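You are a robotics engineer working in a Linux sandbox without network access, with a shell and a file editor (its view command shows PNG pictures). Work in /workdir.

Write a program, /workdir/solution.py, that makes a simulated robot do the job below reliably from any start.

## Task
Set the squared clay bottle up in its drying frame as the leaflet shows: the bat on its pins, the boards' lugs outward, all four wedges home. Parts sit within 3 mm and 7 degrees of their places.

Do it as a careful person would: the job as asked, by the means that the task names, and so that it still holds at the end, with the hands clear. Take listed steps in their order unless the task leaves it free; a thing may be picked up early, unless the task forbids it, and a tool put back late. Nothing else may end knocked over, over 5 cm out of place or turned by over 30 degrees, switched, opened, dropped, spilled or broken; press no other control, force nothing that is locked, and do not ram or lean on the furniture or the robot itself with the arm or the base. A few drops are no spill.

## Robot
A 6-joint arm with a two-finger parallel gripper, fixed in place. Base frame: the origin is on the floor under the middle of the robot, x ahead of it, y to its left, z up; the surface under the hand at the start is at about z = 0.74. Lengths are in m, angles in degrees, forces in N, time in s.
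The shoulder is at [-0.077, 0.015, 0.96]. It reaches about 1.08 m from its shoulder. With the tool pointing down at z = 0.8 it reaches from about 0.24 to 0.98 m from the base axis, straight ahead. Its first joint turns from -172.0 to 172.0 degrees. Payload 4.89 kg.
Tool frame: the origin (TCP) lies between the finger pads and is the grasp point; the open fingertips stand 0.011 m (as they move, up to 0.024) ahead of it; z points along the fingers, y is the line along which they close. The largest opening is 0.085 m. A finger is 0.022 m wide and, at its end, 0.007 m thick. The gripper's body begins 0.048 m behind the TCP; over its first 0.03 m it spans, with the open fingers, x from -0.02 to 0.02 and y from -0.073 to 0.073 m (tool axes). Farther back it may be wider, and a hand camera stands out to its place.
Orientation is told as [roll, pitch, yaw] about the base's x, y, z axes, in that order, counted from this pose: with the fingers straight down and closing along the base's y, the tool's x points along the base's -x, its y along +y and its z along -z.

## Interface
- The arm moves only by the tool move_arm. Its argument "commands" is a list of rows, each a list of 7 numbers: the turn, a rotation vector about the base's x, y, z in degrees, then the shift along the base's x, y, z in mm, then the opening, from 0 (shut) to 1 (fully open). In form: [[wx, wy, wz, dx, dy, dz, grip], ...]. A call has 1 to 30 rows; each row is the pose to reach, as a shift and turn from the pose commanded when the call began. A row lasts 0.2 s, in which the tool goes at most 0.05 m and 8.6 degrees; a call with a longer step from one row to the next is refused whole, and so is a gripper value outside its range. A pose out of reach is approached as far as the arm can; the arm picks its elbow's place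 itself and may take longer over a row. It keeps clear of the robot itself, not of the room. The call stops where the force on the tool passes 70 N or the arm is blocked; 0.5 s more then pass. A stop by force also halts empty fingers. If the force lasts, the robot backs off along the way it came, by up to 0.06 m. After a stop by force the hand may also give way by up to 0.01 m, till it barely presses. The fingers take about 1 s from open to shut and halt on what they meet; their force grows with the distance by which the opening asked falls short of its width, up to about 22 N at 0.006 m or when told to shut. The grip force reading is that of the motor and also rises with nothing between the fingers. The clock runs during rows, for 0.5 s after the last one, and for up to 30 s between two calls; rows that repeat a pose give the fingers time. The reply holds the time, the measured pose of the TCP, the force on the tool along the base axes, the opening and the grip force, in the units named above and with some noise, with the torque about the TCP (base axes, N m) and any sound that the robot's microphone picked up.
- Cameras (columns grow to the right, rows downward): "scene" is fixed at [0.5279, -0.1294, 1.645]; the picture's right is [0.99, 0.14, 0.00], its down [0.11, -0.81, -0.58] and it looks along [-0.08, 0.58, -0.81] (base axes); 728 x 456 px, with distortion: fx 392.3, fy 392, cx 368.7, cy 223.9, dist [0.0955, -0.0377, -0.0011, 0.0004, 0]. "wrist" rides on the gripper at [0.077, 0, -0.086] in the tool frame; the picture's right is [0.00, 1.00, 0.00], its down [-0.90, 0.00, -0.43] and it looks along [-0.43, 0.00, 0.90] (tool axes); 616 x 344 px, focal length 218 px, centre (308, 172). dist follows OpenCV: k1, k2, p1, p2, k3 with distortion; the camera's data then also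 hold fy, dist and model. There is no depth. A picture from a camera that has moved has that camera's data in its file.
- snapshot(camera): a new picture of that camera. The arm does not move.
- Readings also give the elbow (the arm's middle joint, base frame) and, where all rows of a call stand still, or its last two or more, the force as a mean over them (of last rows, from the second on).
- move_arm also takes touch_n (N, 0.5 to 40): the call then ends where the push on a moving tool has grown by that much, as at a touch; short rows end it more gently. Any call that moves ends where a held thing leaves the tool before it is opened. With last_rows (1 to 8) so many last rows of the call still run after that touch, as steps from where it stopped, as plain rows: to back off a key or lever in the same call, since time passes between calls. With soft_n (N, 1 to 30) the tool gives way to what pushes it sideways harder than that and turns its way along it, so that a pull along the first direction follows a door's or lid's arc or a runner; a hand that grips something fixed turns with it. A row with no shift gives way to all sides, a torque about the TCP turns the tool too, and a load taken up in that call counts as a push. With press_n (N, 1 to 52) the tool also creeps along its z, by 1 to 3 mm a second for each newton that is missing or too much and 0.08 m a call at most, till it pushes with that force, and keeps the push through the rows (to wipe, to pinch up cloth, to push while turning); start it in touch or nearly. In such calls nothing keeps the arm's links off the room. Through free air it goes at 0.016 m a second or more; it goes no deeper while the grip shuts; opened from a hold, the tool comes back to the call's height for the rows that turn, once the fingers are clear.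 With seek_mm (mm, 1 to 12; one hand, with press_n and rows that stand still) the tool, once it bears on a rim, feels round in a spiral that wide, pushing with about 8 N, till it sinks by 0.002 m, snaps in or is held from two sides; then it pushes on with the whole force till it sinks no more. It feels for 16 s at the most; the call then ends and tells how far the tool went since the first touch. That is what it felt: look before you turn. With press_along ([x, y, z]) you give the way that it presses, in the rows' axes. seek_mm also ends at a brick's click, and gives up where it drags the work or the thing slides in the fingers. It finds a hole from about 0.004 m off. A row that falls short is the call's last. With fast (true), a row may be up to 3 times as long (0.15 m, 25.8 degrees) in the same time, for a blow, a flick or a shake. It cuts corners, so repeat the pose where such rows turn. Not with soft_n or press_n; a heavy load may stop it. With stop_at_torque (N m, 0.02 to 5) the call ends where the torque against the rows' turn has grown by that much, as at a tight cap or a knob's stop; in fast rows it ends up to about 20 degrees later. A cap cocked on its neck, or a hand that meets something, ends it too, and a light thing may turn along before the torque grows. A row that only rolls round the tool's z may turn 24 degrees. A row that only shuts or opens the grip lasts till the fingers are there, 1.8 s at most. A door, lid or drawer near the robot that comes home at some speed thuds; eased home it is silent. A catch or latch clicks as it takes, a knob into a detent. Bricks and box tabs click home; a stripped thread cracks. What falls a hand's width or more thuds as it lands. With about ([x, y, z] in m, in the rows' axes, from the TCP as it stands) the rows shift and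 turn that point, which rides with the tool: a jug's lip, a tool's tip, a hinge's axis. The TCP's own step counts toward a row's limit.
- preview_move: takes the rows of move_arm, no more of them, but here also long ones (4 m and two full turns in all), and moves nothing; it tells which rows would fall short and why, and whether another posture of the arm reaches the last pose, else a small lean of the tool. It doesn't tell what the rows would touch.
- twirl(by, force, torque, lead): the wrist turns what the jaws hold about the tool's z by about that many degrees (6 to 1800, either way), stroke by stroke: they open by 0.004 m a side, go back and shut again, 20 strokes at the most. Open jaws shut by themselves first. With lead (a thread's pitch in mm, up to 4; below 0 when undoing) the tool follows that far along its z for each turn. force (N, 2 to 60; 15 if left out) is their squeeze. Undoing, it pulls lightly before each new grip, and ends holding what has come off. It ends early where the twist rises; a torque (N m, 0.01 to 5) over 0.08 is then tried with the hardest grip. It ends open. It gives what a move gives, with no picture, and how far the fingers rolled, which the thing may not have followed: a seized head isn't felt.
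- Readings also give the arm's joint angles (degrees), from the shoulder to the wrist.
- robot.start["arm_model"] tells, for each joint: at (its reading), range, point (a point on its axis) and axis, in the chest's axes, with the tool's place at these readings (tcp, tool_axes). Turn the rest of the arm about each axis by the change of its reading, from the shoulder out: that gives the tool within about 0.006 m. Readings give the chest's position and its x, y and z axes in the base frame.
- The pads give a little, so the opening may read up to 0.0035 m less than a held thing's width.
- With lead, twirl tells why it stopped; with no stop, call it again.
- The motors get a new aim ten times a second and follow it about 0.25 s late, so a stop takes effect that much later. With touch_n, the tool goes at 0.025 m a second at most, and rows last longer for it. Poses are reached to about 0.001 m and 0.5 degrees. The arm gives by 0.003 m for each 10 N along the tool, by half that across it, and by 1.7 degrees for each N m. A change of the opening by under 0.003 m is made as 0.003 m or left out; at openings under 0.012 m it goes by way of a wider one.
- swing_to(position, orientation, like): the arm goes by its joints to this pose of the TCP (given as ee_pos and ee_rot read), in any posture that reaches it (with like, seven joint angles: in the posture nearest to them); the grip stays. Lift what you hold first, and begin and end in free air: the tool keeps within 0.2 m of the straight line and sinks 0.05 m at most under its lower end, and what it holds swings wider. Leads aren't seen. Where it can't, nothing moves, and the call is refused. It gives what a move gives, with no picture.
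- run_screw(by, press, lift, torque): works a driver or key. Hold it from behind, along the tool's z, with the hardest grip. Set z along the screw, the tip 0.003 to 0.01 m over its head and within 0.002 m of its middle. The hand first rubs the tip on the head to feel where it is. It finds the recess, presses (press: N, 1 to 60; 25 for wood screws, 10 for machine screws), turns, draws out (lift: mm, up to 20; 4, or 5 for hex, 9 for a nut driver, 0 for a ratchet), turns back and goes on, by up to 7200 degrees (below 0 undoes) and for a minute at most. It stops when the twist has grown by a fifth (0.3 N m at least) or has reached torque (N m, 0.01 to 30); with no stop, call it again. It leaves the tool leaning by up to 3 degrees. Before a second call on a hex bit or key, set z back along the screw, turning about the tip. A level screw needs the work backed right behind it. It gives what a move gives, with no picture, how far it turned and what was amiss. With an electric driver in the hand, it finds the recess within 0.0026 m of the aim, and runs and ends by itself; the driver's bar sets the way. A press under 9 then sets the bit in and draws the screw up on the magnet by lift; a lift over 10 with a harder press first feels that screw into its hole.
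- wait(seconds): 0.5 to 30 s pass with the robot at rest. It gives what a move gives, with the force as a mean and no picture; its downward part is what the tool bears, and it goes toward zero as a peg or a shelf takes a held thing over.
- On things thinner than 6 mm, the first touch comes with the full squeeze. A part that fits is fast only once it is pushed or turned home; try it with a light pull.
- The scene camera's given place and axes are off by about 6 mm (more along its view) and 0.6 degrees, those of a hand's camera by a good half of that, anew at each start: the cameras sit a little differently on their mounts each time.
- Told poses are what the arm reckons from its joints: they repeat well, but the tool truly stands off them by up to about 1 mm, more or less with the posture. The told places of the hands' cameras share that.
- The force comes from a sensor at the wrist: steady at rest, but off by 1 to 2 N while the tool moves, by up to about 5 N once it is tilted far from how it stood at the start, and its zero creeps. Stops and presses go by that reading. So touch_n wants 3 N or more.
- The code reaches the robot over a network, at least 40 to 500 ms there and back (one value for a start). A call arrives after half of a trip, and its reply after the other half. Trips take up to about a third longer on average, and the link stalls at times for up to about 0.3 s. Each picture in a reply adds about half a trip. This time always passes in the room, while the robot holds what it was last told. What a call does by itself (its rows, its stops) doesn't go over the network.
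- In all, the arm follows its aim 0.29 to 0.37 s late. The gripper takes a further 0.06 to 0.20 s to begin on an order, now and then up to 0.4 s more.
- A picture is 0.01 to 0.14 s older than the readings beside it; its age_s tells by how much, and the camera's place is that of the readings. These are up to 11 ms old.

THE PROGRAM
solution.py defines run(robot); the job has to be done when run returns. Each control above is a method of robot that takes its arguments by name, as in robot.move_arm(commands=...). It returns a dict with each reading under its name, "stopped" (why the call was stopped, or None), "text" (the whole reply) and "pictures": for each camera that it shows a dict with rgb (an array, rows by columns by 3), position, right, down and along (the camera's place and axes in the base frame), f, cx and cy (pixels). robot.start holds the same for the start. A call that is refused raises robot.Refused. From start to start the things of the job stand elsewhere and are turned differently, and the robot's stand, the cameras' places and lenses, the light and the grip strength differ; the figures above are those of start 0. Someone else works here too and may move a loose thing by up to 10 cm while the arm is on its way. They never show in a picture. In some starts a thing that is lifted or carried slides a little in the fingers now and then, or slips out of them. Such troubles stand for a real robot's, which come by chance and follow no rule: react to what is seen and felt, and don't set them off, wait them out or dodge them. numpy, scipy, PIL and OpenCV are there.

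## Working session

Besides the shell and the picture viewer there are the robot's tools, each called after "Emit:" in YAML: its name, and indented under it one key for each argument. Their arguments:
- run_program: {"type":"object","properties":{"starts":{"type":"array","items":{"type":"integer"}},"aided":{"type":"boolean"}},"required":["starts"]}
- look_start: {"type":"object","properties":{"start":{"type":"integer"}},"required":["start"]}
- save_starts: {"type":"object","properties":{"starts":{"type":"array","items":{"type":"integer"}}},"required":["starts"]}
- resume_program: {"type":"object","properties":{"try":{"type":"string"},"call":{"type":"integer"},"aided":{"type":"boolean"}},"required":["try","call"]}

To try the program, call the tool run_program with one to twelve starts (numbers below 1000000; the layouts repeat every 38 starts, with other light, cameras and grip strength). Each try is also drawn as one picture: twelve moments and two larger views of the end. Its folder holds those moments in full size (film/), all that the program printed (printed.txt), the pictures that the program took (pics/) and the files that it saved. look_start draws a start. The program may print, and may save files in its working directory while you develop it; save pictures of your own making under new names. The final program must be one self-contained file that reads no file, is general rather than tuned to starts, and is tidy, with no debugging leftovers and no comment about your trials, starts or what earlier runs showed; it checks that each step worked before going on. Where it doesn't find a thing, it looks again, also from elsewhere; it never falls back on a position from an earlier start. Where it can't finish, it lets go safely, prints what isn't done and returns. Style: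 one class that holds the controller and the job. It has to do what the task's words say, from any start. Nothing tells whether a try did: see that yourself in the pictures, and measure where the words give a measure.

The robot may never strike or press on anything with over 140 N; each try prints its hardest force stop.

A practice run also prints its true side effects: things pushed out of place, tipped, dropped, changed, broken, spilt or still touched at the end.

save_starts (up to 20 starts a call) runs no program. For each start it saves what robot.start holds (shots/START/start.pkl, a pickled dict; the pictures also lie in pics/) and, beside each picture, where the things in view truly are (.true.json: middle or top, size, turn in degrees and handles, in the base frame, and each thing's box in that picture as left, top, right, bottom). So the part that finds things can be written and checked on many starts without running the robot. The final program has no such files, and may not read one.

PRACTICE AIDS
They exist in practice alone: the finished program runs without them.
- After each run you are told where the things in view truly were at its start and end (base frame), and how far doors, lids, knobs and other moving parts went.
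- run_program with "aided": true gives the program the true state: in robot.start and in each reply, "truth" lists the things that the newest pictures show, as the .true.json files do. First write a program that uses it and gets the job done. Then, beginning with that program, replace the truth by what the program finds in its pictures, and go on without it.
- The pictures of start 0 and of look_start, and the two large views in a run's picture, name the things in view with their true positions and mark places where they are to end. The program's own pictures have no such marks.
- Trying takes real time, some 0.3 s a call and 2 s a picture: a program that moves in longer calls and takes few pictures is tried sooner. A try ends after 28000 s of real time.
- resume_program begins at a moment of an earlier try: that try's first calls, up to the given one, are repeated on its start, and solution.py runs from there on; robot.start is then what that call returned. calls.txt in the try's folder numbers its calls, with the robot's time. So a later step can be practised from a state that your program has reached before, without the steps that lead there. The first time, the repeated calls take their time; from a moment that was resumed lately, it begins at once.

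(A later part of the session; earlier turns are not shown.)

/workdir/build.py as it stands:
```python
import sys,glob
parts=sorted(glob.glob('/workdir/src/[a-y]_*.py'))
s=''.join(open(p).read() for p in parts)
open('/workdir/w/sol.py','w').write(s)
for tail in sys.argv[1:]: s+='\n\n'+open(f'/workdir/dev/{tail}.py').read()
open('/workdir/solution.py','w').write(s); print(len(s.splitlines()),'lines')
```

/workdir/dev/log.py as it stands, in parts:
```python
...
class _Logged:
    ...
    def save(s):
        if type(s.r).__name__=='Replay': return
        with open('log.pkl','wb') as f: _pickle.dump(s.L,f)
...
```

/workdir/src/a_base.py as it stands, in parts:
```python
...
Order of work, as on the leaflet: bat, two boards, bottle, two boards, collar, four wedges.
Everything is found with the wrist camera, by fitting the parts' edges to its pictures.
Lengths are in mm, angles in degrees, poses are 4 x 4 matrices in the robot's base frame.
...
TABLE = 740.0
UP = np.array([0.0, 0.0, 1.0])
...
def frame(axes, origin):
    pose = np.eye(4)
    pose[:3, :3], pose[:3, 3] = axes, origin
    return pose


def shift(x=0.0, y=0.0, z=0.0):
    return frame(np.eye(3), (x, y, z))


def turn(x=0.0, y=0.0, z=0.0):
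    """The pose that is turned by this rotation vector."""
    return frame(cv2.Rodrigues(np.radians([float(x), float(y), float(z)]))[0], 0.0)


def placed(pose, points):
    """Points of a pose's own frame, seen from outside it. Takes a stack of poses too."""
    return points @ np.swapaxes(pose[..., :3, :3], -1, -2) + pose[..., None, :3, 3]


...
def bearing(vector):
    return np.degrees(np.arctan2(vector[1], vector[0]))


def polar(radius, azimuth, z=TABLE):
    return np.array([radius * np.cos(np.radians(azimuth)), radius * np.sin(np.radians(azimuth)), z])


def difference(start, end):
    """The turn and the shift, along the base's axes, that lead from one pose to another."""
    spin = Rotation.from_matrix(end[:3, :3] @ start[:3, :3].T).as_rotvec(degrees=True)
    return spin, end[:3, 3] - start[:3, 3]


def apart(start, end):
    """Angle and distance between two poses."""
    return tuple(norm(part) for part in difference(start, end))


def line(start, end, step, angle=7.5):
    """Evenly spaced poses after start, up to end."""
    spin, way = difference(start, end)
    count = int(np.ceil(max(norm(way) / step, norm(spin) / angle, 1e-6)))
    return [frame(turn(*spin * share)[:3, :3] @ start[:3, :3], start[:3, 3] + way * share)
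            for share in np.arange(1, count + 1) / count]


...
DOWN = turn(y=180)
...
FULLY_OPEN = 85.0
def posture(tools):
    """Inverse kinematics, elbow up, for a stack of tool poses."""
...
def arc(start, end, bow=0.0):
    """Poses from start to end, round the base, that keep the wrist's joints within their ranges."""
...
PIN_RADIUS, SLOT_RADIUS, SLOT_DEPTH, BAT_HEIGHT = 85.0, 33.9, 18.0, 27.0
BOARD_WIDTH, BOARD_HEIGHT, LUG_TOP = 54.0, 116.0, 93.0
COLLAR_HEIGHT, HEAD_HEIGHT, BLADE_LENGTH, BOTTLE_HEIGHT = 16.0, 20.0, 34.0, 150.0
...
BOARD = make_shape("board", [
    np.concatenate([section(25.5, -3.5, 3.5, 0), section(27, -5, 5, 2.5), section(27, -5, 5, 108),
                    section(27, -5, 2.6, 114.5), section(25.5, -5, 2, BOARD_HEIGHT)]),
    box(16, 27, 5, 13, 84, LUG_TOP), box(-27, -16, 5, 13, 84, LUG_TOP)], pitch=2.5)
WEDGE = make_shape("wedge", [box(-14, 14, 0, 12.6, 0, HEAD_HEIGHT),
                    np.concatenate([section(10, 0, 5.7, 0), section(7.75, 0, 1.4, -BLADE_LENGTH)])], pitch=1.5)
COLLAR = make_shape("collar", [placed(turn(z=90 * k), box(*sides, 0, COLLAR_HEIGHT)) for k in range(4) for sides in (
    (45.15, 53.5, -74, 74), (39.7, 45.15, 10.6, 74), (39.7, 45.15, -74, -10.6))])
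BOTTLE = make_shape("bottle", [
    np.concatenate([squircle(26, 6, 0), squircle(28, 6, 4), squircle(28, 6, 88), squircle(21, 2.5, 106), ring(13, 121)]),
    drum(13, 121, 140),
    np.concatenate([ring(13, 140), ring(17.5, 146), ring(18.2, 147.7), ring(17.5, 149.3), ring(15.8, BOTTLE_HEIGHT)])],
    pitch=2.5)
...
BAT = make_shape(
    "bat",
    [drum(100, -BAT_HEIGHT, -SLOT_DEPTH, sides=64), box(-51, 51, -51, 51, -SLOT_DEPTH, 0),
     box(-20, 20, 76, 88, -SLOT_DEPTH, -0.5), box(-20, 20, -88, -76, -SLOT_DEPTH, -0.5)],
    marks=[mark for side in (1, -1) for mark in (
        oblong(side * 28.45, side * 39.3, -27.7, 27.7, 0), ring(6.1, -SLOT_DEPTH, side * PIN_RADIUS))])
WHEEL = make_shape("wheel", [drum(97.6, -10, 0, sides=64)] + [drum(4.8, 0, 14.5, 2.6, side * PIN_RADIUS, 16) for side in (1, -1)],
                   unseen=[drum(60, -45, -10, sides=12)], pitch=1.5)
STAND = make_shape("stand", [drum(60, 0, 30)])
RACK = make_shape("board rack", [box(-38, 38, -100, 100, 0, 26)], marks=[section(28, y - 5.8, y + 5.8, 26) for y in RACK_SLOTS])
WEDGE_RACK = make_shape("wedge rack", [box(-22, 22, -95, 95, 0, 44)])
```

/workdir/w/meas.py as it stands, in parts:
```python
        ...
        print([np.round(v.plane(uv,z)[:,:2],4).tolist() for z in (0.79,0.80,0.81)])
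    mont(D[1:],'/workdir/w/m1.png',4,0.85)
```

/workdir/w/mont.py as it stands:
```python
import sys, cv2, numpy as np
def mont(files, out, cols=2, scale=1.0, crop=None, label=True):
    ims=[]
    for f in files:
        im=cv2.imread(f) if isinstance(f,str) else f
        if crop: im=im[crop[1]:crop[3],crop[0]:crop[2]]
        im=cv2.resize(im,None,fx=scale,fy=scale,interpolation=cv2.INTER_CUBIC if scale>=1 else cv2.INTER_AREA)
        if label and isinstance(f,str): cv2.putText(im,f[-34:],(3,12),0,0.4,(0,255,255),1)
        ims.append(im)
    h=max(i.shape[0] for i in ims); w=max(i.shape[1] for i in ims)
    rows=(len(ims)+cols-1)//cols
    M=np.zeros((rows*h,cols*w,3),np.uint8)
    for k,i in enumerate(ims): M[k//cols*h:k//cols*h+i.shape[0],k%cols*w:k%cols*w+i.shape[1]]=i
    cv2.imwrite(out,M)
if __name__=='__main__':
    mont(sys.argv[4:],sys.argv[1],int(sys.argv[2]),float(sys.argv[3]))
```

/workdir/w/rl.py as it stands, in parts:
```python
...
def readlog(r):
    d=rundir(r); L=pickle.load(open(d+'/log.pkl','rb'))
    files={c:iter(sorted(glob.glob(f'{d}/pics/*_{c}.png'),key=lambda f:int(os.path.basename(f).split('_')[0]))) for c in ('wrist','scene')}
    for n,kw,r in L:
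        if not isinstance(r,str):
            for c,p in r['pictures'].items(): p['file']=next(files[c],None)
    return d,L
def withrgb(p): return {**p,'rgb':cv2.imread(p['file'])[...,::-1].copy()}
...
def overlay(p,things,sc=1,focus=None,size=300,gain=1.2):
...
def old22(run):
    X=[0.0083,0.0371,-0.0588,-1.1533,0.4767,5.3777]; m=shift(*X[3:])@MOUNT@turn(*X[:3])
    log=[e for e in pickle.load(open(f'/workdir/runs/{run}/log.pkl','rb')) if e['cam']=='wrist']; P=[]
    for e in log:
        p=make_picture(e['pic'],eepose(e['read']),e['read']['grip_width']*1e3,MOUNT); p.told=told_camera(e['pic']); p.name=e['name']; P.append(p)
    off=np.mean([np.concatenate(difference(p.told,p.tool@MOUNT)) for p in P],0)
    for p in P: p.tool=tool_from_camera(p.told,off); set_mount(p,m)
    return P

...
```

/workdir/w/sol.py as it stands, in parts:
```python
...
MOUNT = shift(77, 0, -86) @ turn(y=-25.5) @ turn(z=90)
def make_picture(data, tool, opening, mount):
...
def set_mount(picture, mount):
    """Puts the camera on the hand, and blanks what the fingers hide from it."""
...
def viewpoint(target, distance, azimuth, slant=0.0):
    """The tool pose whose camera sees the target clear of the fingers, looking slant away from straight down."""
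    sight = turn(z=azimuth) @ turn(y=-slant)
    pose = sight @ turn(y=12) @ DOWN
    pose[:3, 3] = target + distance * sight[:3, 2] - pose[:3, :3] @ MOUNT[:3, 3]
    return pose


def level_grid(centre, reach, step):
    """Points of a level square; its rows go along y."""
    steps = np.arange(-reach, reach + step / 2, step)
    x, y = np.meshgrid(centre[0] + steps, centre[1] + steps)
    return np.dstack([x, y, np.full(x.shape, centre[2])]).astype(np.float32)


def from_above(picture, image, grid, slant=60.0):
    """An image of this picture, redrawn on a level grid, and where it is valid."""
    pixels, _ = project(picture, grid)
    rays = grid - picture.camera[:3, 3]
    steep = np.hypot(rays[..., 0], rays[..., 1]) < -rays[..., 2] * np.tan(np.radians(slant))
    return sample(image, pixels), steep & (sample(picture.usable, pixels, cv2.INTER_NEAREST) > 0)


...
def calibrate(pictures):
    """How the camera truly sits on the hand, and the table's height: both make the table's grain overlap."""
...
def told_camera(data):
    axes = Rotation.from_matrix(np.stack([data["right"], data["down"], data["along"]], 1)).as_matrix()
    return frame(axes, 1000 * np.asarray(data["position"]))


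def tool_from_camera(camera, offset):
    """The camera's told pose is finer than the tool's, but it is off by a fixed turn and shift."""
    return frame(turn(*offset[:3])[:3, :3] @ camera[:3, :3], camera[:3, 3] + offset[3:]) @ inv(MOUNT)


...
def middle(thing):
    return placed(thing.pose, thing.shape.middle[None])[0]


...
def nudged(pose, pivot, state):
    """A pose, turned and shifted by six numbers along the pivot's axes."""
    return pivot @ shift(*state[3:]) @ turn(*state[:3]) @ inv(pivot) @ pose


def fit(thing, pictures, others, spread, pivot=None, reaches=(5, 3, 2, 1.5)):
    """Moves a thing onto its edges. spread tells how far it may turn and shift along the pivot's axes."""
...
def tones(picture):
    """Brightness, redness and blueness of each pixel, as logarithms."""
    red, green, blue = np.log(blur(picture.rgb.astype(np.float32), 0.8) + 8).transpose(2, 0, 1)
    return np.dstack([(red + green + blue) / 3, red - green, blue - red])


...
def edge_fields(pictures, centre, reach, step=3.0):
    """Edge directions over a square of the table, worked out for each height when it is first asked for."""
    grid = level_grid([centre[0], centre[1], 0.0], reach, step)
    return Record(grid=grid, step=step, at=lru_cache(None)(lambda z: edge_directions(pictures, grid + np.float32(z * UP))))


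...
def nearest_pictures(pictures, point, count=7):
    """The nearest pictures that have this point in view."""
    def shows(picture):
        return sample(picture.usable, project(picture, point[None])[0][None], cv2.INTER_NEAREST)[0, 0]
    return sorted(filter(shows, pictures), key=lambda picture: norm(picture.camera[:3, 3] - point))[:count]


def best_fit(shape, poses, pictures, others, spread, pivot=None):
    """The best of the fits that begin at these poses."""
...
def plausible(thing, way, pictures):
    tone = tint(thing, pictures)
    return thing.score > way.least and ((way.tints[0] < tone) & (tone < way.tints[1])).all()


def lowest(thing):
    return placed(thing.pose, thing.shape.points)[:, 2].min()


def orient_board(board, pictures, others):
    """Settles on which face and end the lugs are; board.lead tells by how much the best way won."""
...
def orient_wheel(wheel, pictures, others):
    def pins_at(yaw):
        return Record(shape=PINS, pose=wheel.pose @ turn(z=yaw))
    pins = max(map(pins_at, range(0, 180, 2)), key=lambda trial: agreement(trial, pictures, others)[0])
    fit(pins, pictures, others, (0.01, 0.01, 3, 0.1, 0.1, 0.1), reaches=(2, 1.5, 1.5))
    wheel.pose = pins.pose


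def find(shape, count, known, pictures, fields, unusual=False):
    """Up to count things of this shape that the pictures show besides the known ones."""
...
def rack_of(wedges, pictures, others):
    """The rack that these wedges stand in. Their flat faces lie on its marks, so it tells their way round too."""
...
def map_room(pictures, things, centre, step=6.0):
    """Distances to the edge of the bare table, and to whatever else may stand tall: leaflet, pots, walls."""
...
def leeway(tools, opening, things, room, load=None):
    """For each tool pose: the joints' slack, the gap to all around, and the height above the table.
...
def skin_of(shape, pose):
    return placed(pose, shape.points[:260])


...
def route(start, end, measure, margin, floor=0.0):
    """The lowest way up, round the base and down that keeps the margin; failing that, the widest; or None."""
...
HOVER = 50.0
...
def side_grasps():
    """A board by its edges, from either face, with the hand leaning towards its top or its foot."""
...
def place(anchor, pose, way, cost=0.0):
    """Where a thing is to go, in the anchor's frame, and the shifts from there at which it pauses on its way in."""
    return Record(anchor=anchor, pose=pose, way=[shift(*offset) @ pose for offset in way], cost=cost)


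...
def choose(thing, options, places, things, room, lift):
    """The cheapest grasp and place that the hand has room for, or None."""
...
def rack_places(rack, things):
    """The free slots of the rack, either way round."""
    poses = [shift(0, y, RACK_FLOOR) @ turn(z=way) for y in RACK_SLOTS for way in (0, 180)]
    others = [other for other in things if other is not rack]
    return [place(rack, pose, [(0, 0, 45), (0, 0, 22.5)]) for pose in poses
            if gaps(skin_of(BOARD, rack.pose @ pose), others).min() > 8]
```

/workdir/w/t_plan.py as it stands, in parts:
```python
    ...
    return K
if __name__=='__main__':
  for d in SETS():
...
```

```bash
cd /workdir && cat > src/f_job.py <<'E'


# ---------------------------------------------------------------- the job

def step(name, shape, anchor, pose, turns, way, side=0):
    """A step of the leaflet: a thing of this shape is to sit at pose in its anchor, on one of the anchor's sides."""
    outer = turn(z=90 * side)
    return Record(name=name, shape=shape, anchor=anchor, poses=[outer @ pose @ turn(z=angle) for angle in turns],
                  way=placed(outer, np.array(way, float)))


def board_step(side):
    return step(f"board {side + 1}", BOARD, BAT, shift(0, SLOT_RADIUS, -SLOT_DEPTH), [0], [(0, 18, 42), (0, 0.3, 22.5)], side)


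def wedge_step(side):
    return step(f"wedge {side + 1}", WEDGE, COLLAR, shift(0, 39.1, COLLAR_HEIGHT), [0], [(0, 8, 62), (0, 1.8, 38)], side)


SQUARE = (0, 90, 180, 270)
STEPS = [step("bat", BAT, WHEEL, shift(z=BAT_HEIGHT), (0, 180), [(0, 0, 40), (0, 0, 19)]),
         board_step(0), board_step(1),
         step("bottle", BOTTLE, BAT, shift(-0.3, 0.3), SQUARE, [(30, -30, 18), (3, -3, 6), (0, 0, 3.5)]),
         board_step(2), board_step(3),
         step("collar", COLLAR, BAT, shift(z=LUG_TOP - SLOT_DEPTH), SQUARE, [(0, 0, 95), (0, 0, 29)]),
         *map(wedge_step, range(4))]
COUNTS = [(WHEEL, 1), (BAT, 1), (BOTTLE, 1), (COLLAR, 1), (RACK, 1), (BOARD, 4), (WEDGE, 4)]
# Views over the table: azimuth from the wheel's, distance from the base, the camera's heading and its slant.
SURVEY = [(28, 720, -90, 0), (20, 840, 0, 24), (16, 560, 0, 0), (-2, 700, 90, 0), (-12, 840, 0, 24),
          (-22, 700, -90, 0), (-28, 500, 0, 0), (-36, 820, 0, 24), (-44, 680, 90, 0)]
TRAVEL_HEIGHT = 1000.0
IN_HAND = (1.5, 10, 1.5, 5, 0.7, 5)
SETTLED = (0.3, 0.3, 2, 2, 2, 1)


class Job:
    """Controls the arm and does the job. InterruptedError is a mishap that another attempt may get over."""

    def __init__(self, robot):
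        self.robot = robot
        self.things, self.room = [], None
        self.mount, self.camera_offsets = MOUNT, []
        self.held, self.hold, self.held_width = None, None, 0.0
        self.opening = FULLY_OPEN
        self.read(robot.start)

    # ------------------------------------------------------------ moving

    def read(self, reply):
        axes = Rotation.from_euler("xyz", reply["ee_rot"], degrees=True).as_matrix() @ DOWN[:3, :3]
        self.tool = frame(axes, 1000 * np.asarray(reply["ee_pos"]))
        self.width = 1000 * reply["grip_width"]
        self.force = np.asarray(reply["force"])
        if self.held:
            self.held.pose = self.tool @ self.hold

    def send(self, poses, **options):
        """Runs through the poses, one row each. False if the arm stopped early or fell short."""
        size = 30 if options else 20
        for first in range(0, len(poses), size):
            rows = poses[first:first + size]
            reply = self.robot.move_arm(commands=[
                [*map(float, np.concatenate(difference(self.tool, pose))), self.opening / FULLY_OPEN] for pose in rows],
                **options)
            self.read(reply)
            if self.held and self.width < self.held_width - 4:
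                lost, self.held = self.held, None
                lost.seen = False
                raise InterruptedError(f"the {lost.shape.name} slipped out of the fingers")
            if reply["stopped"] or apart(self.tool, rows[-1])[1] > 12:
                return False
        return True

    def follow(self, poses):
        """Moves through free air."""
        rows, last = [], self.tool
        for pose, following in zip(poses, poses[1:] + [None]):
            if following is None or (np.array(apart(last, following)) > (7.5, 30)).any():
                rows += line(last, pose, 30)
                last = pose
        if not self.send(rows + rows[-1:]):
            raise InterruptedError("the arm was stopped on its way")

    def feel(self, poses, force=4.0, pace=1.5):
        """Creeps through the poses. False if it touched something before the last."""
        rows = [row for start, end in zip([self.tool] + poses, poses) for row in line(start, end, pace, 1.0)]
        return self.send(rows, touch_n=force)

    def set_opening(self, opening):
        self.opening = float(np.clip(opening, 0, FULLY_OPEN))
        self.send([self.tool] * 3)

    def measure(self, tools):
        load = skin_of(self.held.shape, self.hold) if self.held else None
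        return leeway(tools, self.held_width if self.held else self.opening, self.obstacles(), self.room, load)

    def way_to(self, tool):
        far = apart(self.tool, tool)[1] > 130
        return route(self.tool, tool, self.measure, 18.0, TRAVEL_HEIGHT if far and not self.held else 0.0)

    def go(self, tool):
        path = self.way_to(tool)
        if path is None:
            raise InterruptedError("there is no free way")
        self.follow(path)

    # ------------------------------------------------------------ looking

    def all(self, shape):
        return [thing for thing in self.things if thing.shape is shape]

    def obstacles(self):
        return [thing for thing in self.things if thing is not self.held]

    def snap(self):
        data = self.robot.snapshot(camera="wrist")["pictures"]["wrist"]
        camera = told_camera(data)
        self.camera_offsets.append(np.concatenate(difference(camera, self.tool @ MOUNT)))
        picture = make_picture(data, tool_from_camera(camera, np.mean(self.camera_offsets[:13], 0)), self.width, self.mount)
        picture.told = camera
        return picture

    def look(self, target, distance, headings, slant):
        """Pictures of a spot from about these headings, which count from the way out from the base."""
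        pictures = []
        for heading in headings:
            views = [viewpoint(target, distance + back, bearing(target) + heading * share + aside, slant + steeper)
                     for back, steeper, share, aside in product((0, 60, 130), (0, -12, 12), (1, 0.6, 0.25), (0, 15))]
            found = self.measure(views)
            paths = (self.way_to(views[index]) for index in np.flatnonzero((found.gap > 30) & (found.slack > 2))[:4])
            path = next(filter(None, paths), None)
            if path:
                self.follow(path)
                pictures.append(self.snap())
        return pictures

    def spot_wheel(self):
        """Roughly where the wheel is: the bluest disc of its size."""
        azimuth = bearing(self.tool[:2, 3])
        self.follow([shift(z=max(1.0, 1100 - self.tool[2, 3])) @ self.tool])
        self.follow(arc(self.tool, viewpoint(polar(660, azimuth), 620, azimuth, 14)))
        picture = self.snap()
        grid = level_grid(polar(660, azimuth, 785), 700, 4.0)
        blueness, valid = from_above(picture, picture.tones[..., 2].copy(), grid, 70)
        blueness = np.where(valid, np.minimum(blueness - np.median(blueness[valid]), 0.6), 0).astype(np.float32)
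        radii = 4 * np.hypot(*np.mgrid[-32:33, -32:33])
        disc, rim = radii < 95, (radii > 101) & (radii < 125)
        match = cv2.filter2D(blueness, -1, disc / disc.sum() - rim / rim.sum())
        match[np.abs(norm(grid[..., :2], axis=2) - 690) > 210] = 0
        return grid.reshape(-1, 3)[match.argmax()].astype(float)

    def survey(self):
        """Finds all the parts, and calibrates the camera on the way."""
        wheel = self.spot_wheel()
        azimuth = bearing(wheel)
        views = [(polar(radius, azimuth + aside), 430, azimuth + aside + heading, slant)
                 for aside, radius, heading, slant in SURVEY]
        views += [(wheel, 300, azimuth + heading, slant) for heading, slant in ((-90, 20), (0, 35), (90, 20))]
        pictures = []
        for target, height, heading, slant in views:
            path = arc(self.tool, viewpoint(target, height / np.cos(np.radians(slant)), heading, slant))
            if posture(path).slack.min() > 0:
                self.follow(path)
                pictures.append(self.snap())
        for picture in pictures:
            picture.tool = tool_from_camera(picture.told, np.mean(self.camera_offsets[:13], 0))
            set_mount(picture, MOUNT)
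        self.mount, _ = calibrate(pictures)
        fields = edge_fields(pictures, polar(700, azimuth - 8), 640)
        for shape, count in COUNTS:
            self.things += find(shape, count, self.things, pictures, fields)
        wheel, bat = self.all(WHEEL)[0], self.all(BAT)[0]
        orient_wheel(wheel, nearest_pictures(pictures, middle(wheel)), self.things)
        for board in self.all(BOARD):
            orient_board(board, nearest_pictures(pictures, middle(board)), self.things)
        self.things.append(rack_of(self.all(WEDGE), pictures, self.things))
        self.things.append(Record(shape=STAND, pose=shift(*bat.pose[:2, 3], TABLE)))
        self.room = map_room(pictures, self.things, middle(wheel))

    def refit(self, thing, pictures):
        """Fits a resting thing anew; False if the pictures don't show it there."""
        way = min(thing.shape.rests, key=lambda way: abs(way.pose[2, 2] - thing.pose[2, 2]))
        others = [other for other in self.things if other is not thing]
        if thing.shape is BOARD:
            trial = best_fit(BOARD, [thing.pose @ variant for variant in (turn(), *way.variants)], pictures, others, way.spread)
            orient_board(trial, pictures, others)
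            trial.score = fit(trial, pictures, others, way.spread)
        else:
            trial = best_fit(thing.shape, [thing.pose], pictures, others, way.spread)
        if plausible(trial, way, pictures):
            vars(thing).update(vars(trial))
            return True
        return False

    def inspect(self, thing):
        pictures = self.look(middle(thing), 200 + thing.shape.radius, (-55, 55), 28)
        if not self.refit(thing, pictures):
            raise InterruptedError(f"the {thing.shape.name} is not where it was")
        return pictures

    # ------------------------------------------------------------ taking and placing

    def take(self, plan, pictures):
        thing, grasp = plan.thing, plan.grasp
        self.set_opening(grasp.opening)
        self.go(thing.pose @ grasp.reach @ shift(z=-HOVER))
        picture = self.snap()
        thing.score = fit(thing, pictures + [picture], self.things, SETTLED)
        target = thing.pose @ grasp.reach
        if not self.feel([target @ shift(z=-25), target], pace=2.5):
            if apart(self.tool, target)[1] > 3:
                self.follow([self.tool @ shift(z=-HOVER)])
                raise InterruptedError("the fingers met something on their way in")
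            self.follow([self.tool @ shift(z=-1.5)])
        self.set_opening(grasp.width - 8)
        if abs(self.width - grasp.width) > 3:
            self.set_opening(grasp.opening)
            self.follow([self.tool @ shift(z=-HOVER)])
            raise InterruptedError(f"the fingers didn't get the {thing.shape.name}")
        self.held, self.hold, self.held_width = thing, inv(grasp.tool), self.width
        start = self.tool
        self.follow([pose for way in plan.out for pose in line(start, shift(*way) @ start, 8)])
        self.check_hold()

    def check_hold(self, anchor=None):
        """Sees how the thing sits in the fingers, and where its anchor is."""
        picture = self.snap()
        pivot = picture.tool @ shift(z=12)
        pose = picture.tool @ self.hold
        starts = [nudged(pose, pivot, (0, swing, 0, 0, 0, sag)) for swing in (0, 6, -6) for sag in (0, 5)]
        trial = best_fit(self.held.shape, starts, [picture], self.obstacles(), IN_HAND, pivot)
        self.hold = inv(picture.tool) @ trial.pose
        self.held.pose, self.held.score = trial.pose, trial.score
        if anchor:
            anchor.score = fit(anchor, [picture], self.things, (0.05, 0.05, 0.5, 0.7, 0.7, 0.1), reaches=(3, 2, 1.5))

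    def put(self, spot, grasp):
        def tool_for(pose):
            return spot.anchor.pose @ pose @ inv(self.hold)

        self.go(tool_for(spot.way[0]))
        for pose in spot.way[1:]:
            self.check_hold(spot.anchor)
            self.feel([tool_for(pose)], pace=3.0)
        self.check_hold(spot.anchor)
        for x, y in ((0, 0), (0, 1.5), (0, -1.5), (1.8, 0), (-1.8, 0)):
            aside = shift(x, y)
            self.follow([tool_for(spot.way[-1] @ aside)])
            self.feel([tool_for(spot.pose @ aside @ shift(z=-3))], pace=1.2)
            if (inv(spot.anchor.pose @ spot.pose) @ self.held.pose)[2, 3] < 2.5:
                break
        self.held = None
        self.set_opening(grasp.opening)
        self.follow(line(self.tool, self.tool @ shift(z=-HOVER), 10))

    def carry(self, thing, options, places, lift=45.0):
        pictures = self.inspect(thing)
        plan = choose(thing, options, places, self.things, self.room, lift)
        if plan is None:
            raise InterruptedError(f"there is no room to take the {thing.shape.name}")
        self.take(plan, pictures)
        self.put(plan.place, plan.grasp)

    # ------------------------------------------------------------ the steps

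    def places_of(self, step):
        anchor = self.all(step.anchor)[0]
        return [place(anchor, pose, step.way) for pose in step.poses]

    def misses(self, thing, step):
        """By how many degrees and mm a thing is off its place."""
        centre = shift(*thing.shape.middle)
        return min(apart(thing.pose @ centre, spot.anchor.pose @ spot.pose @ centre) for spot in self.places_of(step))

    def loose(self, shape):
        wheel = self.all(WHEEL)[0]
        return [thing for thing in self.all(shape) if norm((middle(thing) - middle(wheel))[:2]) > 70 or lowest(thing) < 780]

    def check_frame(self):
        wheel, bat = self.all(WHEEL)[0], self.all(BAT)[0]
        pictures = self.look(middle(wheel) + 90 * UP, 270, (-50, 50), 30)
        for thing in self.things:
            if thing is not wheel and norm((middle(thing) - middle(wheel))[:2]) < 70:
                thing.score = fit(thing, pictures, self.things, SETTLED if thing is bat else (2, 2, 2, 2, 2, 3))
        if bat.pose[:2, 1] @ bat.pose[:2, 3] < 0:
            bat.pose = bat.pose @ turn(z=180)

    def do(self, step):
        if step.shape is BOARD:
            if not any(board.pose[2, 2] > 0.9 for board in self.loose(BOARD)):
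                slots = rack_places(self.all(RACK)[0], self.things)
                plans = [choose(board, side_grasps(), slots, self.things, self.room, 45.0) for board in self.loose(BOARD)]
                self.carry(min(filter(None, plans), key=lambda plan: plan.cost).thing, side_grasps(), slots)
            thing = max(self.loose(BOARD), key=lambda board: board.pose[2, 2])
        else:
            thing = self.loose(step.shape)[0]
        self.carry(thing, step.shape.grasps, self.places_of(step))
        self.check_frame()

    def work(self):
        self.survey()
        for step in STEPS:
            self.do(step)


def run(robot):
    Job(robot).work()
E
cat > dev/trace.py <<'E'
import traceback as _tb
_J=Record(job=None,pics=[],robot=None,truth={},t0=0)
def _p(*a): print('[%d t%.0f]'%(_J.robot.n,_J.robot.last.get('t',0) if 't' in _J.robot.last else _J.t0),*a,flush=True)
def _pose(T): return '(%.1f %.1f %.1f | %s)'%(*T[:3,3],' '.join('%.1f'%v for v in Rotation.from_matrix(T[:3,:3]).as_rotvec(degrees=True)))
def _rel(A,B):
    return _pose(inv(A)@B)
def _state(job): return [(t.shape.name,t.pose.copy(),getattr(t,'score',0),t is job.held) for t in job.things]
def _wrap(name,after=None,before=None):
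    if not hasattr(Job,name): return
    f=getattr(Job,name)
    def g(self,*a,**k):
        c=before(self,*a,**k) if before else None
        try: r=f(self,*a,**k)
        finally:
            for p in _J.pics[::-1][:14]:
                if name not in('snap','read','send','follow','feel') and p['open']: p['things']=_state(self); p['by']=name; p['open']=name in('look',)
        if after: after(self,r,c,*a,**k)
        return r
    setattr(Job,name,g)
def _snap(s,r,c):
    _J.pics.append(dict(n=_J.robot.n,picture=r,open=True,things=_state(s),by=''))
def _read(s,r,c,reply): _J.t0=reply['t']
_wrap('snap',_snap); _wrap('read',_read)
_wrap('do',before=lambda s,st:_p('=====',st.name))
_wrap('survey',lambda s,r,c:_p('survey',[(t.shape.name,middle(t).round().tolist(),round(getattr(t,'score',0),2),round(getattr(t,'lead',0))) for t in s.things]))
_wrap('refit',lambda s,r,c,t,*a,**k:_p('refit',t.shape.name,r,'%.2f'%t.score,'L%.0f'%getattr(t,'lead',0),'moved',_rel(c,t.pose),'tilt %.0f'%np.degrees(np.arccos(np.clip(t.pose[2,2],-1,1)))),lambda s,t,*a,**k:t.pose.copy())
_wrap('inspect')
_wrap('take',before=lambda s,plan,*a:_p('take',plan.thing.shape.name,middle(plan.thing).round(),'cost %.1f'%plan.cost,'grasp',_pose(plan.grasp.reach),'out',len(plan.out)))
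def _ch(s,r,c,anchor=None,*a,**k):
    _p('  hold %.2f'%s.held.score,'change',_rel(c[0],s.hold),'w%.1f'%s.width,'F',s.force,*(['anchor %.2f'%anchor.score,_rel(c[1],anchor.pose)] if c[1] is not None and hasattr(anchor,'score') else []))
_wrap('check_hold',_ch,lambda s,anchor=None,*a,**k:(s.hold.copy(),anchor.pose.copy() if anchor else None))
_wrap('feel',lambda s,r,c,poses,*a,**k:_p('  feel',r,'left',_rel(poses[-1],s.tool),'F',s.force) if (not r or apart(poses[-1],s.tool)[1]>1) else None)
_wrap('put',lambda s,r,c,spot,*a:_p('put',_rel(spot.anchor.pose@spot.pose,c.pose)),lambda s,*a:s.held)
def _cf(s,r,c,*a,**k):
    o=[]
    for st in STEPS:
        m=[(s.misses(t,st),t) for t in s.all(st.shape)]; m=[x for x in m if x[0][1]<25]
        if m: (a,d),t=min(m,key=lambda x:x[0][1]); o.append('%s %.1fd/%.1f s%.2f'%(st.name,a,d,t.score))
    _p('frame',', '.join(o))
_wrap('check_frame',_cf)
_run=run
def run(robot):
    _J.robot=robot=_Logged(robot); t=_time.time()
    try: _run(robot)
    except Exception: print(_tb.format_exc()[-1500:])
    finally:
        _p('end; real %.0f s, cpu %.0f s, pictures %d'%(_time.time()-t,_time.process_time(),len(_J.pics))); robot.save()
        if type(robot.r).__name__!='Replay':
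            with open('trace.pkl','wb') as f: _pickle.dump([dict(n=p['n'],by=p['by'],things=p['things'],tool=p['picture'].tool,camera=p['picture'].camera,opening=p['picture'].opening,f=p['picture'].f,centre=p['picture'].centre) for p in _J.pics],f)
E
python build.py log trace
```

```text
1331 lines
```

Emit:
run_program:
  starts: [18]

```text
start 18: the program ran to its end; ended at 307 s after 142 calls; force stops 0; side effects: none; picture: runs/012_start18/film.png
truly, at the start (base frame, m): slotted bat middle [0.347, 0.845, 0.783], turned -44.0 degrees; squared clay bottle middle [0.427, 0.285, 0.815], turned -82.0 degrees; wooden collar middle [0.672, 0.564, 0.748], turned -22.0 degrees; drying board middle [0.583, 0.389, 0.746], turned 38.0 degrees; drying board middle [0.829, 0.332, 0.798], turned -49.0 degrees; drying board middle [0.367, 0.419, 0.746], turned 123.0 degrees; drying board middle [0.708, 0.163, 0.746], turned 104.0 degrees; red wedge middle [0.026, 0.772, 0.777], turned -58.0 degrees; red wedge middle [0.067, 0.797, 0.777], turned -58.0 degrees; red wedge middle [0.107, 0.822, 0.777], turned -58.0 degrees; red wedge middle [0.148, 0.848, 0.777], turned -58.0 degrees
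truly, at the end (base frame, m): slotted bat middle [0.445, 0.588, 0.798], turned -45.0 degrees; squared clay bottle middle [0.427, 0.285, 0.815], turned -82.0 degrees; wooden collar middle [0.672, 0.564, 0.748], turned -22.0 degrees; drying board middle [0.583, 0.389, 0.746], turned 38.0 degrees; drying board middle [0.472, 0.614, 0.852], turned 135.0 degrees; drying board middle [0.367, 0.419, 0.746], turned 123.0 degrees; drying board middle [0.419, 0.614, 0.852], turned -135.0 degrees; red wedge middle [0.026, 0.772, 0.777], turned -58.0 degrees; red wedge middle [0.067, 0.797, 0.777], turned -58.0 degrees; red wedge middle [0.107, 0.822, 0.777], turned -58.0 degrees; red wedge middle [0.148, 0.848, 0.777], turned -58.0 degrees; board rack middle [0.725, 0.364, 0.753], turned -45.0 degrees
86 t190] take board [708. 163. 748.] cost 0.9 grasp (0.0 -12.6 97.4 | -94.2 94.2 49.0) out 1
[91 t203]   feel True left (-0.7 -0.7 -0.4 | -0.6 -0.3 -0.0) F [1.  0.5 0.9]
[94 t206]   hold 0.81 change (-0.2 -0.0 -1.1 | 0.6 0.2 0.7) w54.0 F [0.5 0.4 0. ]
[97 t212]   hold 0.61 change (0.8 3.6 0.1 | 1.7 -0.5 -1.2) w54.0 F [ 0.3  0.1 -1.2] anchor 0.65 (0.3 0.5 -0.0 | 0.0 -0.0 -0.1)
[99 t214]   hold 0.70 change (-0.7 -4.3 0.3 | -3.3 0.6 0.7) w54.0 F [-0.1  0.5 -0.9] anchor 0.68 (-0.1 -0.1 -0.0 | -0.0 -0.0 -0.2)
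[101 t221]   feel False left (-2.6 -0.1 -1.6 | -0.1 -0.1 -0.0) F [ 0.2 -0.3  0. ]
[103 t224] put (0.0 0.3 0.1 | 0.1 0.0 0.1)
[108 t234] refit board True 0.52 L16 moved (0.8 0.5 0.1 | 0.1 -0.2 -0.3) tilt 1
[108 t234] take board [783. 421. 807.] cost 7.1 grasp (0.0 5.6 115.9 | 127.3 127.3 0.0) out 1
[116 t252]   hold 0.46 change (-0.7 0.0 -0.6 | 0.1 0.2 0.2) w54.0 F [ 0.4  0.  -0.3]
[119 t260]   hold 0.43 change (-0.1 8.4 -5.8 | 7.0 0.2 -0.3) w54.0 F [0.4 0.2 0.1] anchor 0.63 (0.3 0.1 0.0 | 0.0 -0.0 0.1)
[121 t262]   hold 0.52 change (0.3 -7.6 7.2 | -7.3 -0.2 0.4) w54.0 F [ 0.   0.9 -0.2] anchor 0.59 (-0.4 -0.1 -0.0 | -0.0 -0.0 0.1)
[123 t268]   feel False left (-0.2 -0.1 -3.1 | -0.2 0.2 -0.2) F [0.1 0.  0.9]
[125 t271] put (0.5 0.1 0.1 | 0.1 -0.2 0.2)
[129 t279] frame bat 0.1d/1.0 s0.60, board 1 1.0d/0.7 s0.51, board 2 0.5d/0.6 s0.49
[129 t279] ===== bottle
[134 t289] refit bottle True 0.47 L0 moved (-0.8 -0.3 1.1 | -0.0 0.2 1.3) tilt 0
[134 t289] take bottle [427. 284. 817.] cost 0.8 grasp (0.0 0.0 154.7 | 46.6 173.9 0.0) out 1
Traceback (most recent call last):
  File "solution.py", line 1326, in run
    try: _run(robot)
         ~~~~^^^^^^^
  File "solution.py", line 1259, in run
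    Job(robot).work()
    ~~~~~~~~~~~~~~~^^
  File "solution.py", line 1255, in work
    self.do(step)
    ~~~~~~~^^^^^^
  File "solution.py", line 1295, in g
    try: r=f(self,*a,**k)
           ~^^^^^^^^^^^^^
  File "solution.py", line 1249, in do
    self.carry(thing, step.shape.grasps, self.places_of(step))
    ~~~~~~~~~~^^^^^^^^^^^^^^^^^^^^^^^^^^^^^^^^^^^^^^^^^^^^^^^^
  File "solution.py", line 1213, in carry
    self.take(plan, pictures)
    ~~~~~~~~~^^^^^^^^^^^^^^^^
  File "solution.py", line 1295, in g
    try: r=f(self,*a,**k)
           ~^^^^^^^^^^^^^
  File "solution.py", line 1171, in take
    raise InterruptedError(f"the fingers didn't get the {thing.shape.name}")
InterruptedError: the fingers didn't get the bottle

[142 t307] end; real 192 s, cpu 20 s, pictures 46
```

```bash
cd /workdir && sed -i "s|^def _p(\*a): print(\(.*\),flush=True)|def _p(*a): print(\1,flush=True,file=_F)|; s|^_J=Record|_F=open('trace.txt','w'); _J=Record|" dev/trace.py && head -28 runs/012_start18/printed.txt | cut -c1-220; python - <<'E'
import sys; sys.path.insert(0,'/workdir/w')
from rl import *
d,L=readlog('012_start18')
for i,(n,kw,r) in list(enumerate(L))[-7:]:
    print(i,n,len(kw.get('commands',[])),r.get('ee_pos'),r.get('grip_width'),r.get('grip_force'),r.get('force'),r['stopped'])
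E
```

```text
[28 t53] survey [('wheel', [445.0, 586.0, 769.0], np.float64(0.49), 0), ('bat', [348.0, 844.0, 784.0], np.float64(0.57), 0), ('bottle', [427.0, 284.0, 816.0], np.float64(0.53), 0), ('collar', [672.0, 564.0, 748.0], np.fl
[28 t53] ===== bat
[33 t78] refit bat True 0.61 L0 moved (-0.1 -0.0 -0.2 | -0.0 -0.1 0.1) tilt 0
[33 t78] take bat [348. 844. 784.] cost 1.4 grasp (0.0 0.0 13.4 | 127.3 127.3 0.0) out 1
[40 t93]   hold 0.67 change (-0.3 0.6 -1.1 | -0.0 0.1 -0.1) w56.4 F [ 0.4  0.1 -2.5]
[42 t96]   hold 0.68 change (0.0 -0.0 0.0 | -0.0 -0.0 0.0) w56.4 F [ 0.6  0.3 -2.6] anchor 0.00 (0.0 0.0 0.0 | -0.0 -0.0 -0.0)
[44 t99]   hold 0.68 change (0.0 0.0 0.0 | -0.0 0.0 -0.0) w56.4 F [ 0.6  0.2 -2.2] anchor 0.00 (0.0 0.0 0.0 | -0.0 -0.0 -0.0)
[46 t104]   feel False left (-0.5 0.4 -3.6 | 0.1 0.0 -0.2) F [ 0.6  0.2 -2.1]
[48 t107] put (0.4 -0.5 0.6 | 0.0 0.1 0.2)
[52 t115] frame bat 0.2d/0.8 s0.58
[52 t115] ===== board 1
[58 t127] refit board True 0.48 L8 moved (-1.3 -1.5 -2.3 | -1.2 0.6 0.2) tilt 0
[58 t127] take board [829. 332. 799.] cost 1.6 grasp (0.0 2.0 115.9 | 127.3 -127.3 0.0) out 1
[63 t142]   feel True left (0.4 1.1 0.2 | -0.0 0.3 0.0) F [0.5 0.  0.7]
[66 t145]   hold 0.43 change (0.7 1.2 0.6 | 0.7 -0.3 -0.6) w54.0 F [ 0.5  0.4 -0.6]
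[70 t158]   hold 0.51 change (0.0 -0.5 -0.2 | -0.2 -0.2 0.6) w54.0 F [ 0.9 -0.2  0. ] anchor 0.67 (-0.2 0.0 -0.1 | -0.0 0.0 0.0)
[72 t160]   hold 0.54 change (0.0 0.2 0.6 | 0.3 0.0 0.3) w54.0 F [0.9 0.5 0. ] anchor 0.65 (0.1 0.3 -0.1 | 0.0 0.0 -0.0)
[74 t166]   feel False left (-0.1 0.1 -4.2 | 0.1 0.3 -0.1) F [ 0.  -0.1  1. ]
[76 t169] put (0.1 -0.5 1.2 | -0.3 -0.1 0.1)
[80 t176] frame bat 0.1d/0.6 s0.61, board 1 0.9d/1.3 s0.51
[80 t176] ===== board 2
[86 t190] refit board True 0.60 L33 moved (-0.2 -0.3 -0.6 | -0.3 0.1 1.4) tilt 84
[86 t190] take board [708. 163. 748.] cost 0.9 grasp (0.0 -12.6 97.4 | -94.2 94.2 49.0) out 1
[91 t203]   feel True left (-0.7 -0.7 -0.4 | -0.6 -0.3 -0.0) F [1.  0.5 0.9]
[94 t206]   hold 0.81 change (-0.2 -0.0 -1.1 | 0.6 0.2 0.7) w54.0 F [0.5 0.4 0. ]
[97 t212]   hold 0.61 change (0.8 3.6 0.1 | 1.7 -0.5 -1.2) w54.0 F [ 0.3  0.1 -1.2] anchor 0.65 (0.3 0.5 -0.0 | 0.0 -0.0 -0.1)
[99 t214]   hold 0.70 change (-0.7 -4.3 0.3 | -3.3 0.6 0.7) w54.0 F [-0.1  0.5 -0.9] anchor 0.68 (-0.1 -0.1 -0.0 | -0.0 -0.0 -0.2)
[101 t221]   feel False left (-2.6 -0.1 -1.6 | -0.1 -0.1 -0.0) F [ 0.2 -0.3  0. ]
136 move_arm 20 [0.427, 0.2829, 0.9807] 0.052 0.1 [0.0, 0.1, 0.9] None
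137 move_arm 3 [0.4267, 0.2828, 0.9465] 0.052 0.2 [0.5, 0.0, 0.8] None
138 snapshot 0 None None None None None
139 move_arm 21 [0.4272, 0.2845, 0.8964] 0.052 0.0 [1.0, 0.3, 0.8] None
140 move_arm 3 [0.4271, 0.2844, 0.8964] 0.0316 19.7 [0.8, 0.0, 0.7] None
141 move_arm 3 [0.4271, 0.2844, 0.8964] 0.0524 0.0 [0.9, 0.2, 0.8] None
142 move_arm 3 [0.4268, 0.2844, 0.9465] 0.0524 0.1 [0.6, 0.1, -0.4] None
```

View /workdir/runs/012_start18/film.png

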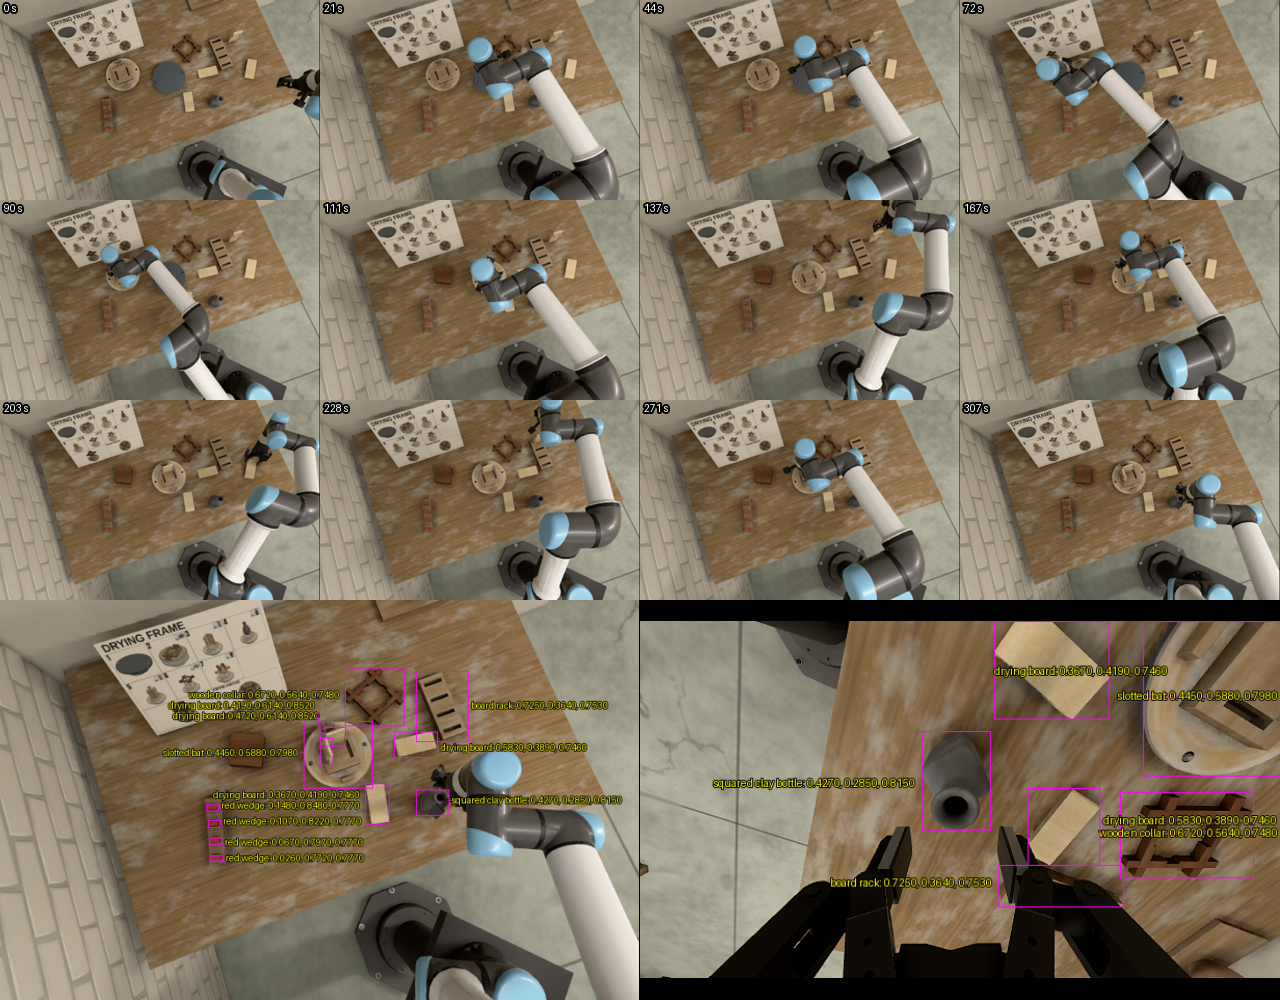

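```bash
cd /workdir && cat > w/tv.py <<'E'
"""tv.py run n1 n2 ... : overlays of traced pictures (by call number)"""
import sys; sys.path.insert(0,'/workdir/w')
from rl import *
ALL={s.name:s for s in (BOARD,BAT,BOTTLE,COLLAR,WEDGE,RACK,WEDGE_RACK,WHEEL,STAND)}
_c={}
def trace(run):
    if run not in _c:
        d,L=readlog(run); _c[run]=d,L,{e['n']:e for e in pickle.load(open(d+'/trace.pkl','rb'))}
    return _c[run]
def tpic(run,n):
    d,L,T=trace(run); e=T[n]
    p=make_picture(withrgb(L[n][2]['pictures']['wrist']),e['tool'],e['opening'],inv(e['tool'])@e['camera'])
    K=[Record(shape=ALL[s],pose=P.copy(),score=sc,held=h) for s,P,sc,h in e['things']]
    return p,K
if __name__=='__main__':
    a=sys.argv[1:]; raw='-r' in a; full='-f' in a; a=[x for x in a if x[0]!='-']; run=a[0]; ims=[]
    if len(a)==1: print([(n,e['by']) for n,e in trace(run)[2].items()]); sys.exit()
    for n in map(int,a[1:]):
        p,K=tpic(run,n); im=overlay(p,[] if raw else K,1 if full else 2)
        if not full: im=im[40:620,300:932]
        cv2.putText(im,str(n),(5,20),0,0.6,(0,255,255),2); ims.append(im)
    mont(ims,'/workdir/w/m1.png',2 if full or len(ims) in (2,4) else 3,1)
E
python w/tv.py 012_start18 94 97 99 116 119 121
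```

```text
(no output)
```

View /workdir/w/m1.png

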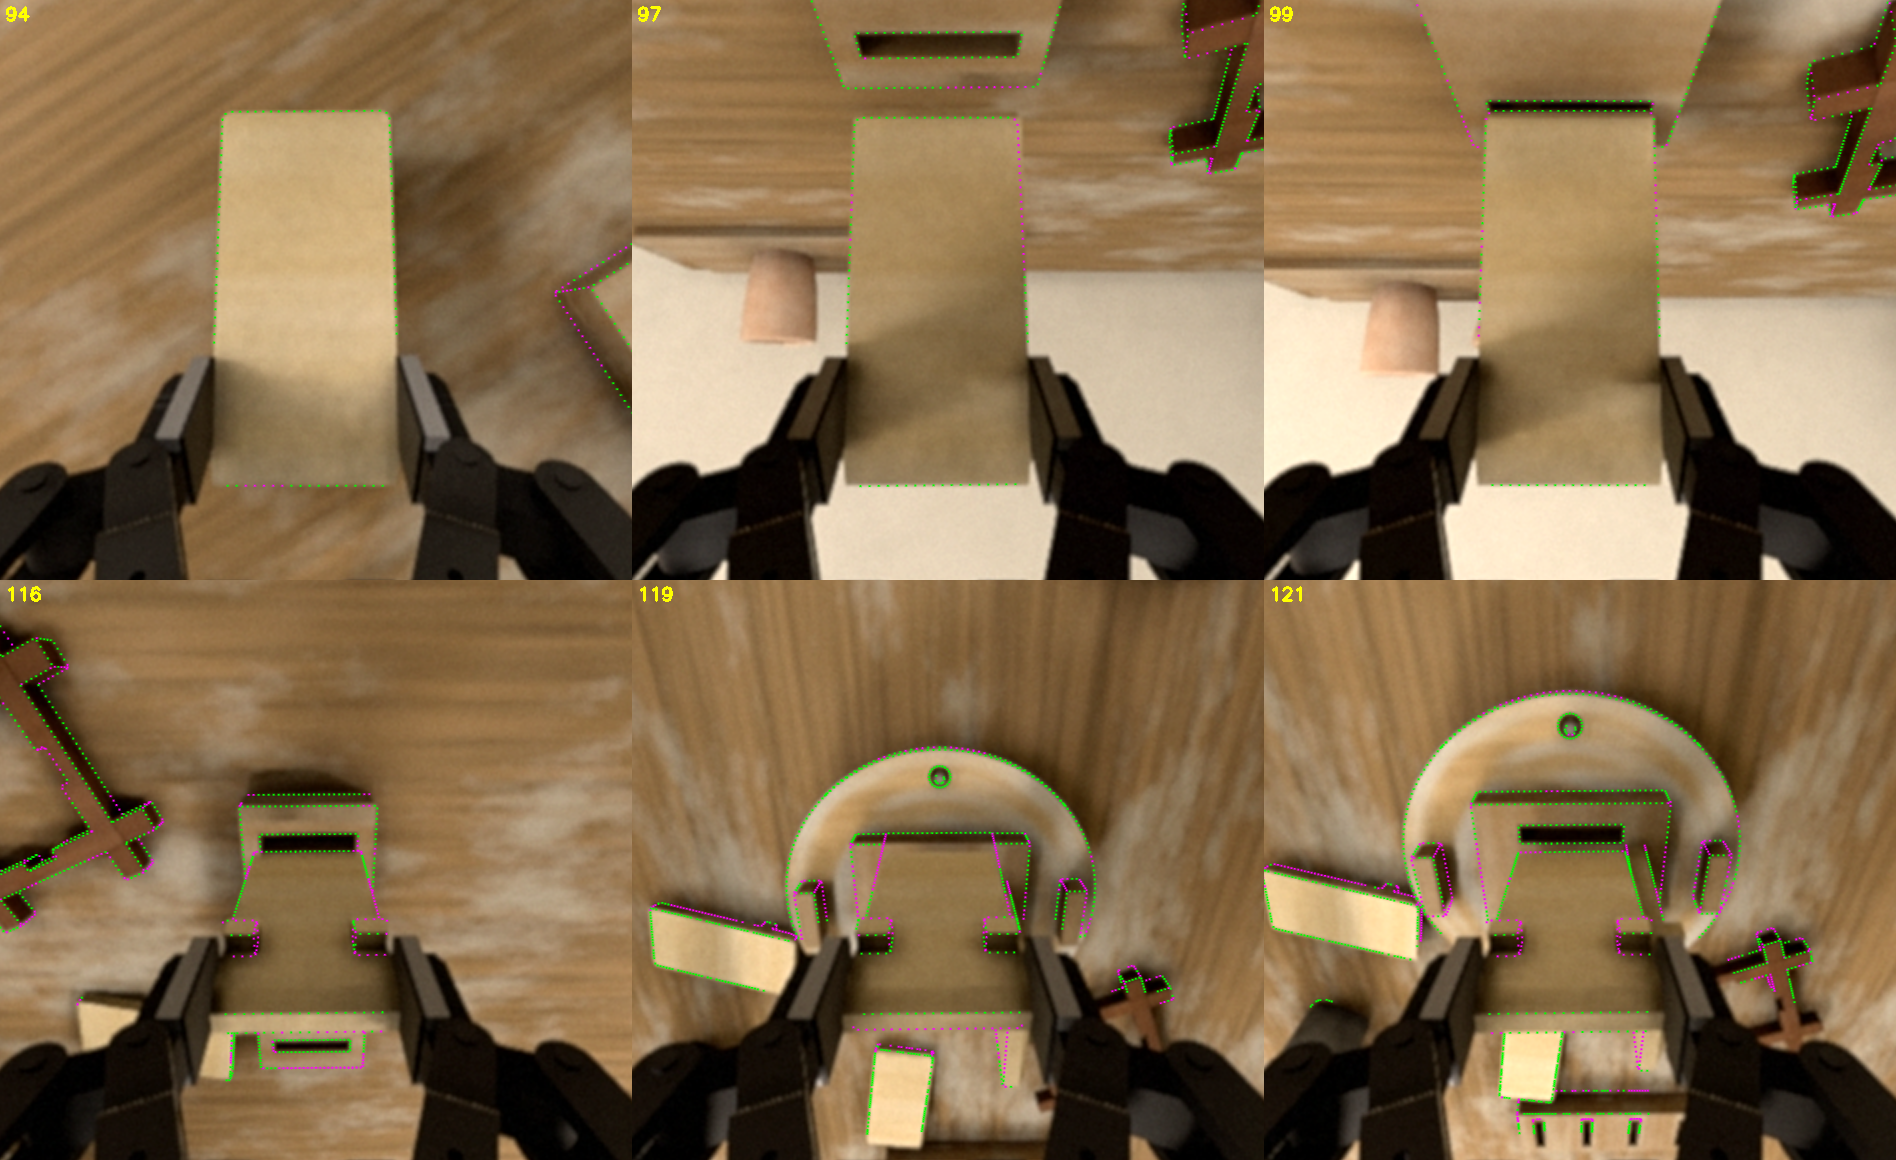

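```bash
cd /workdir && python - <<'E'
import sys; sys.path.insert(0,'/workdir/w')
from tv import *
ims=[]
for n in (116,66):
    p,K=tpic('012_start18',n)
    for k in ([],[t for t in K if t.held]):
        im=overlay(p,k,6,gain=1.6); ims.append(im[140*6:265*6,235*6:380*6])
mont(ims,'/workdir/w/m1.png',2,1)
E
```

```text
(no output)
```

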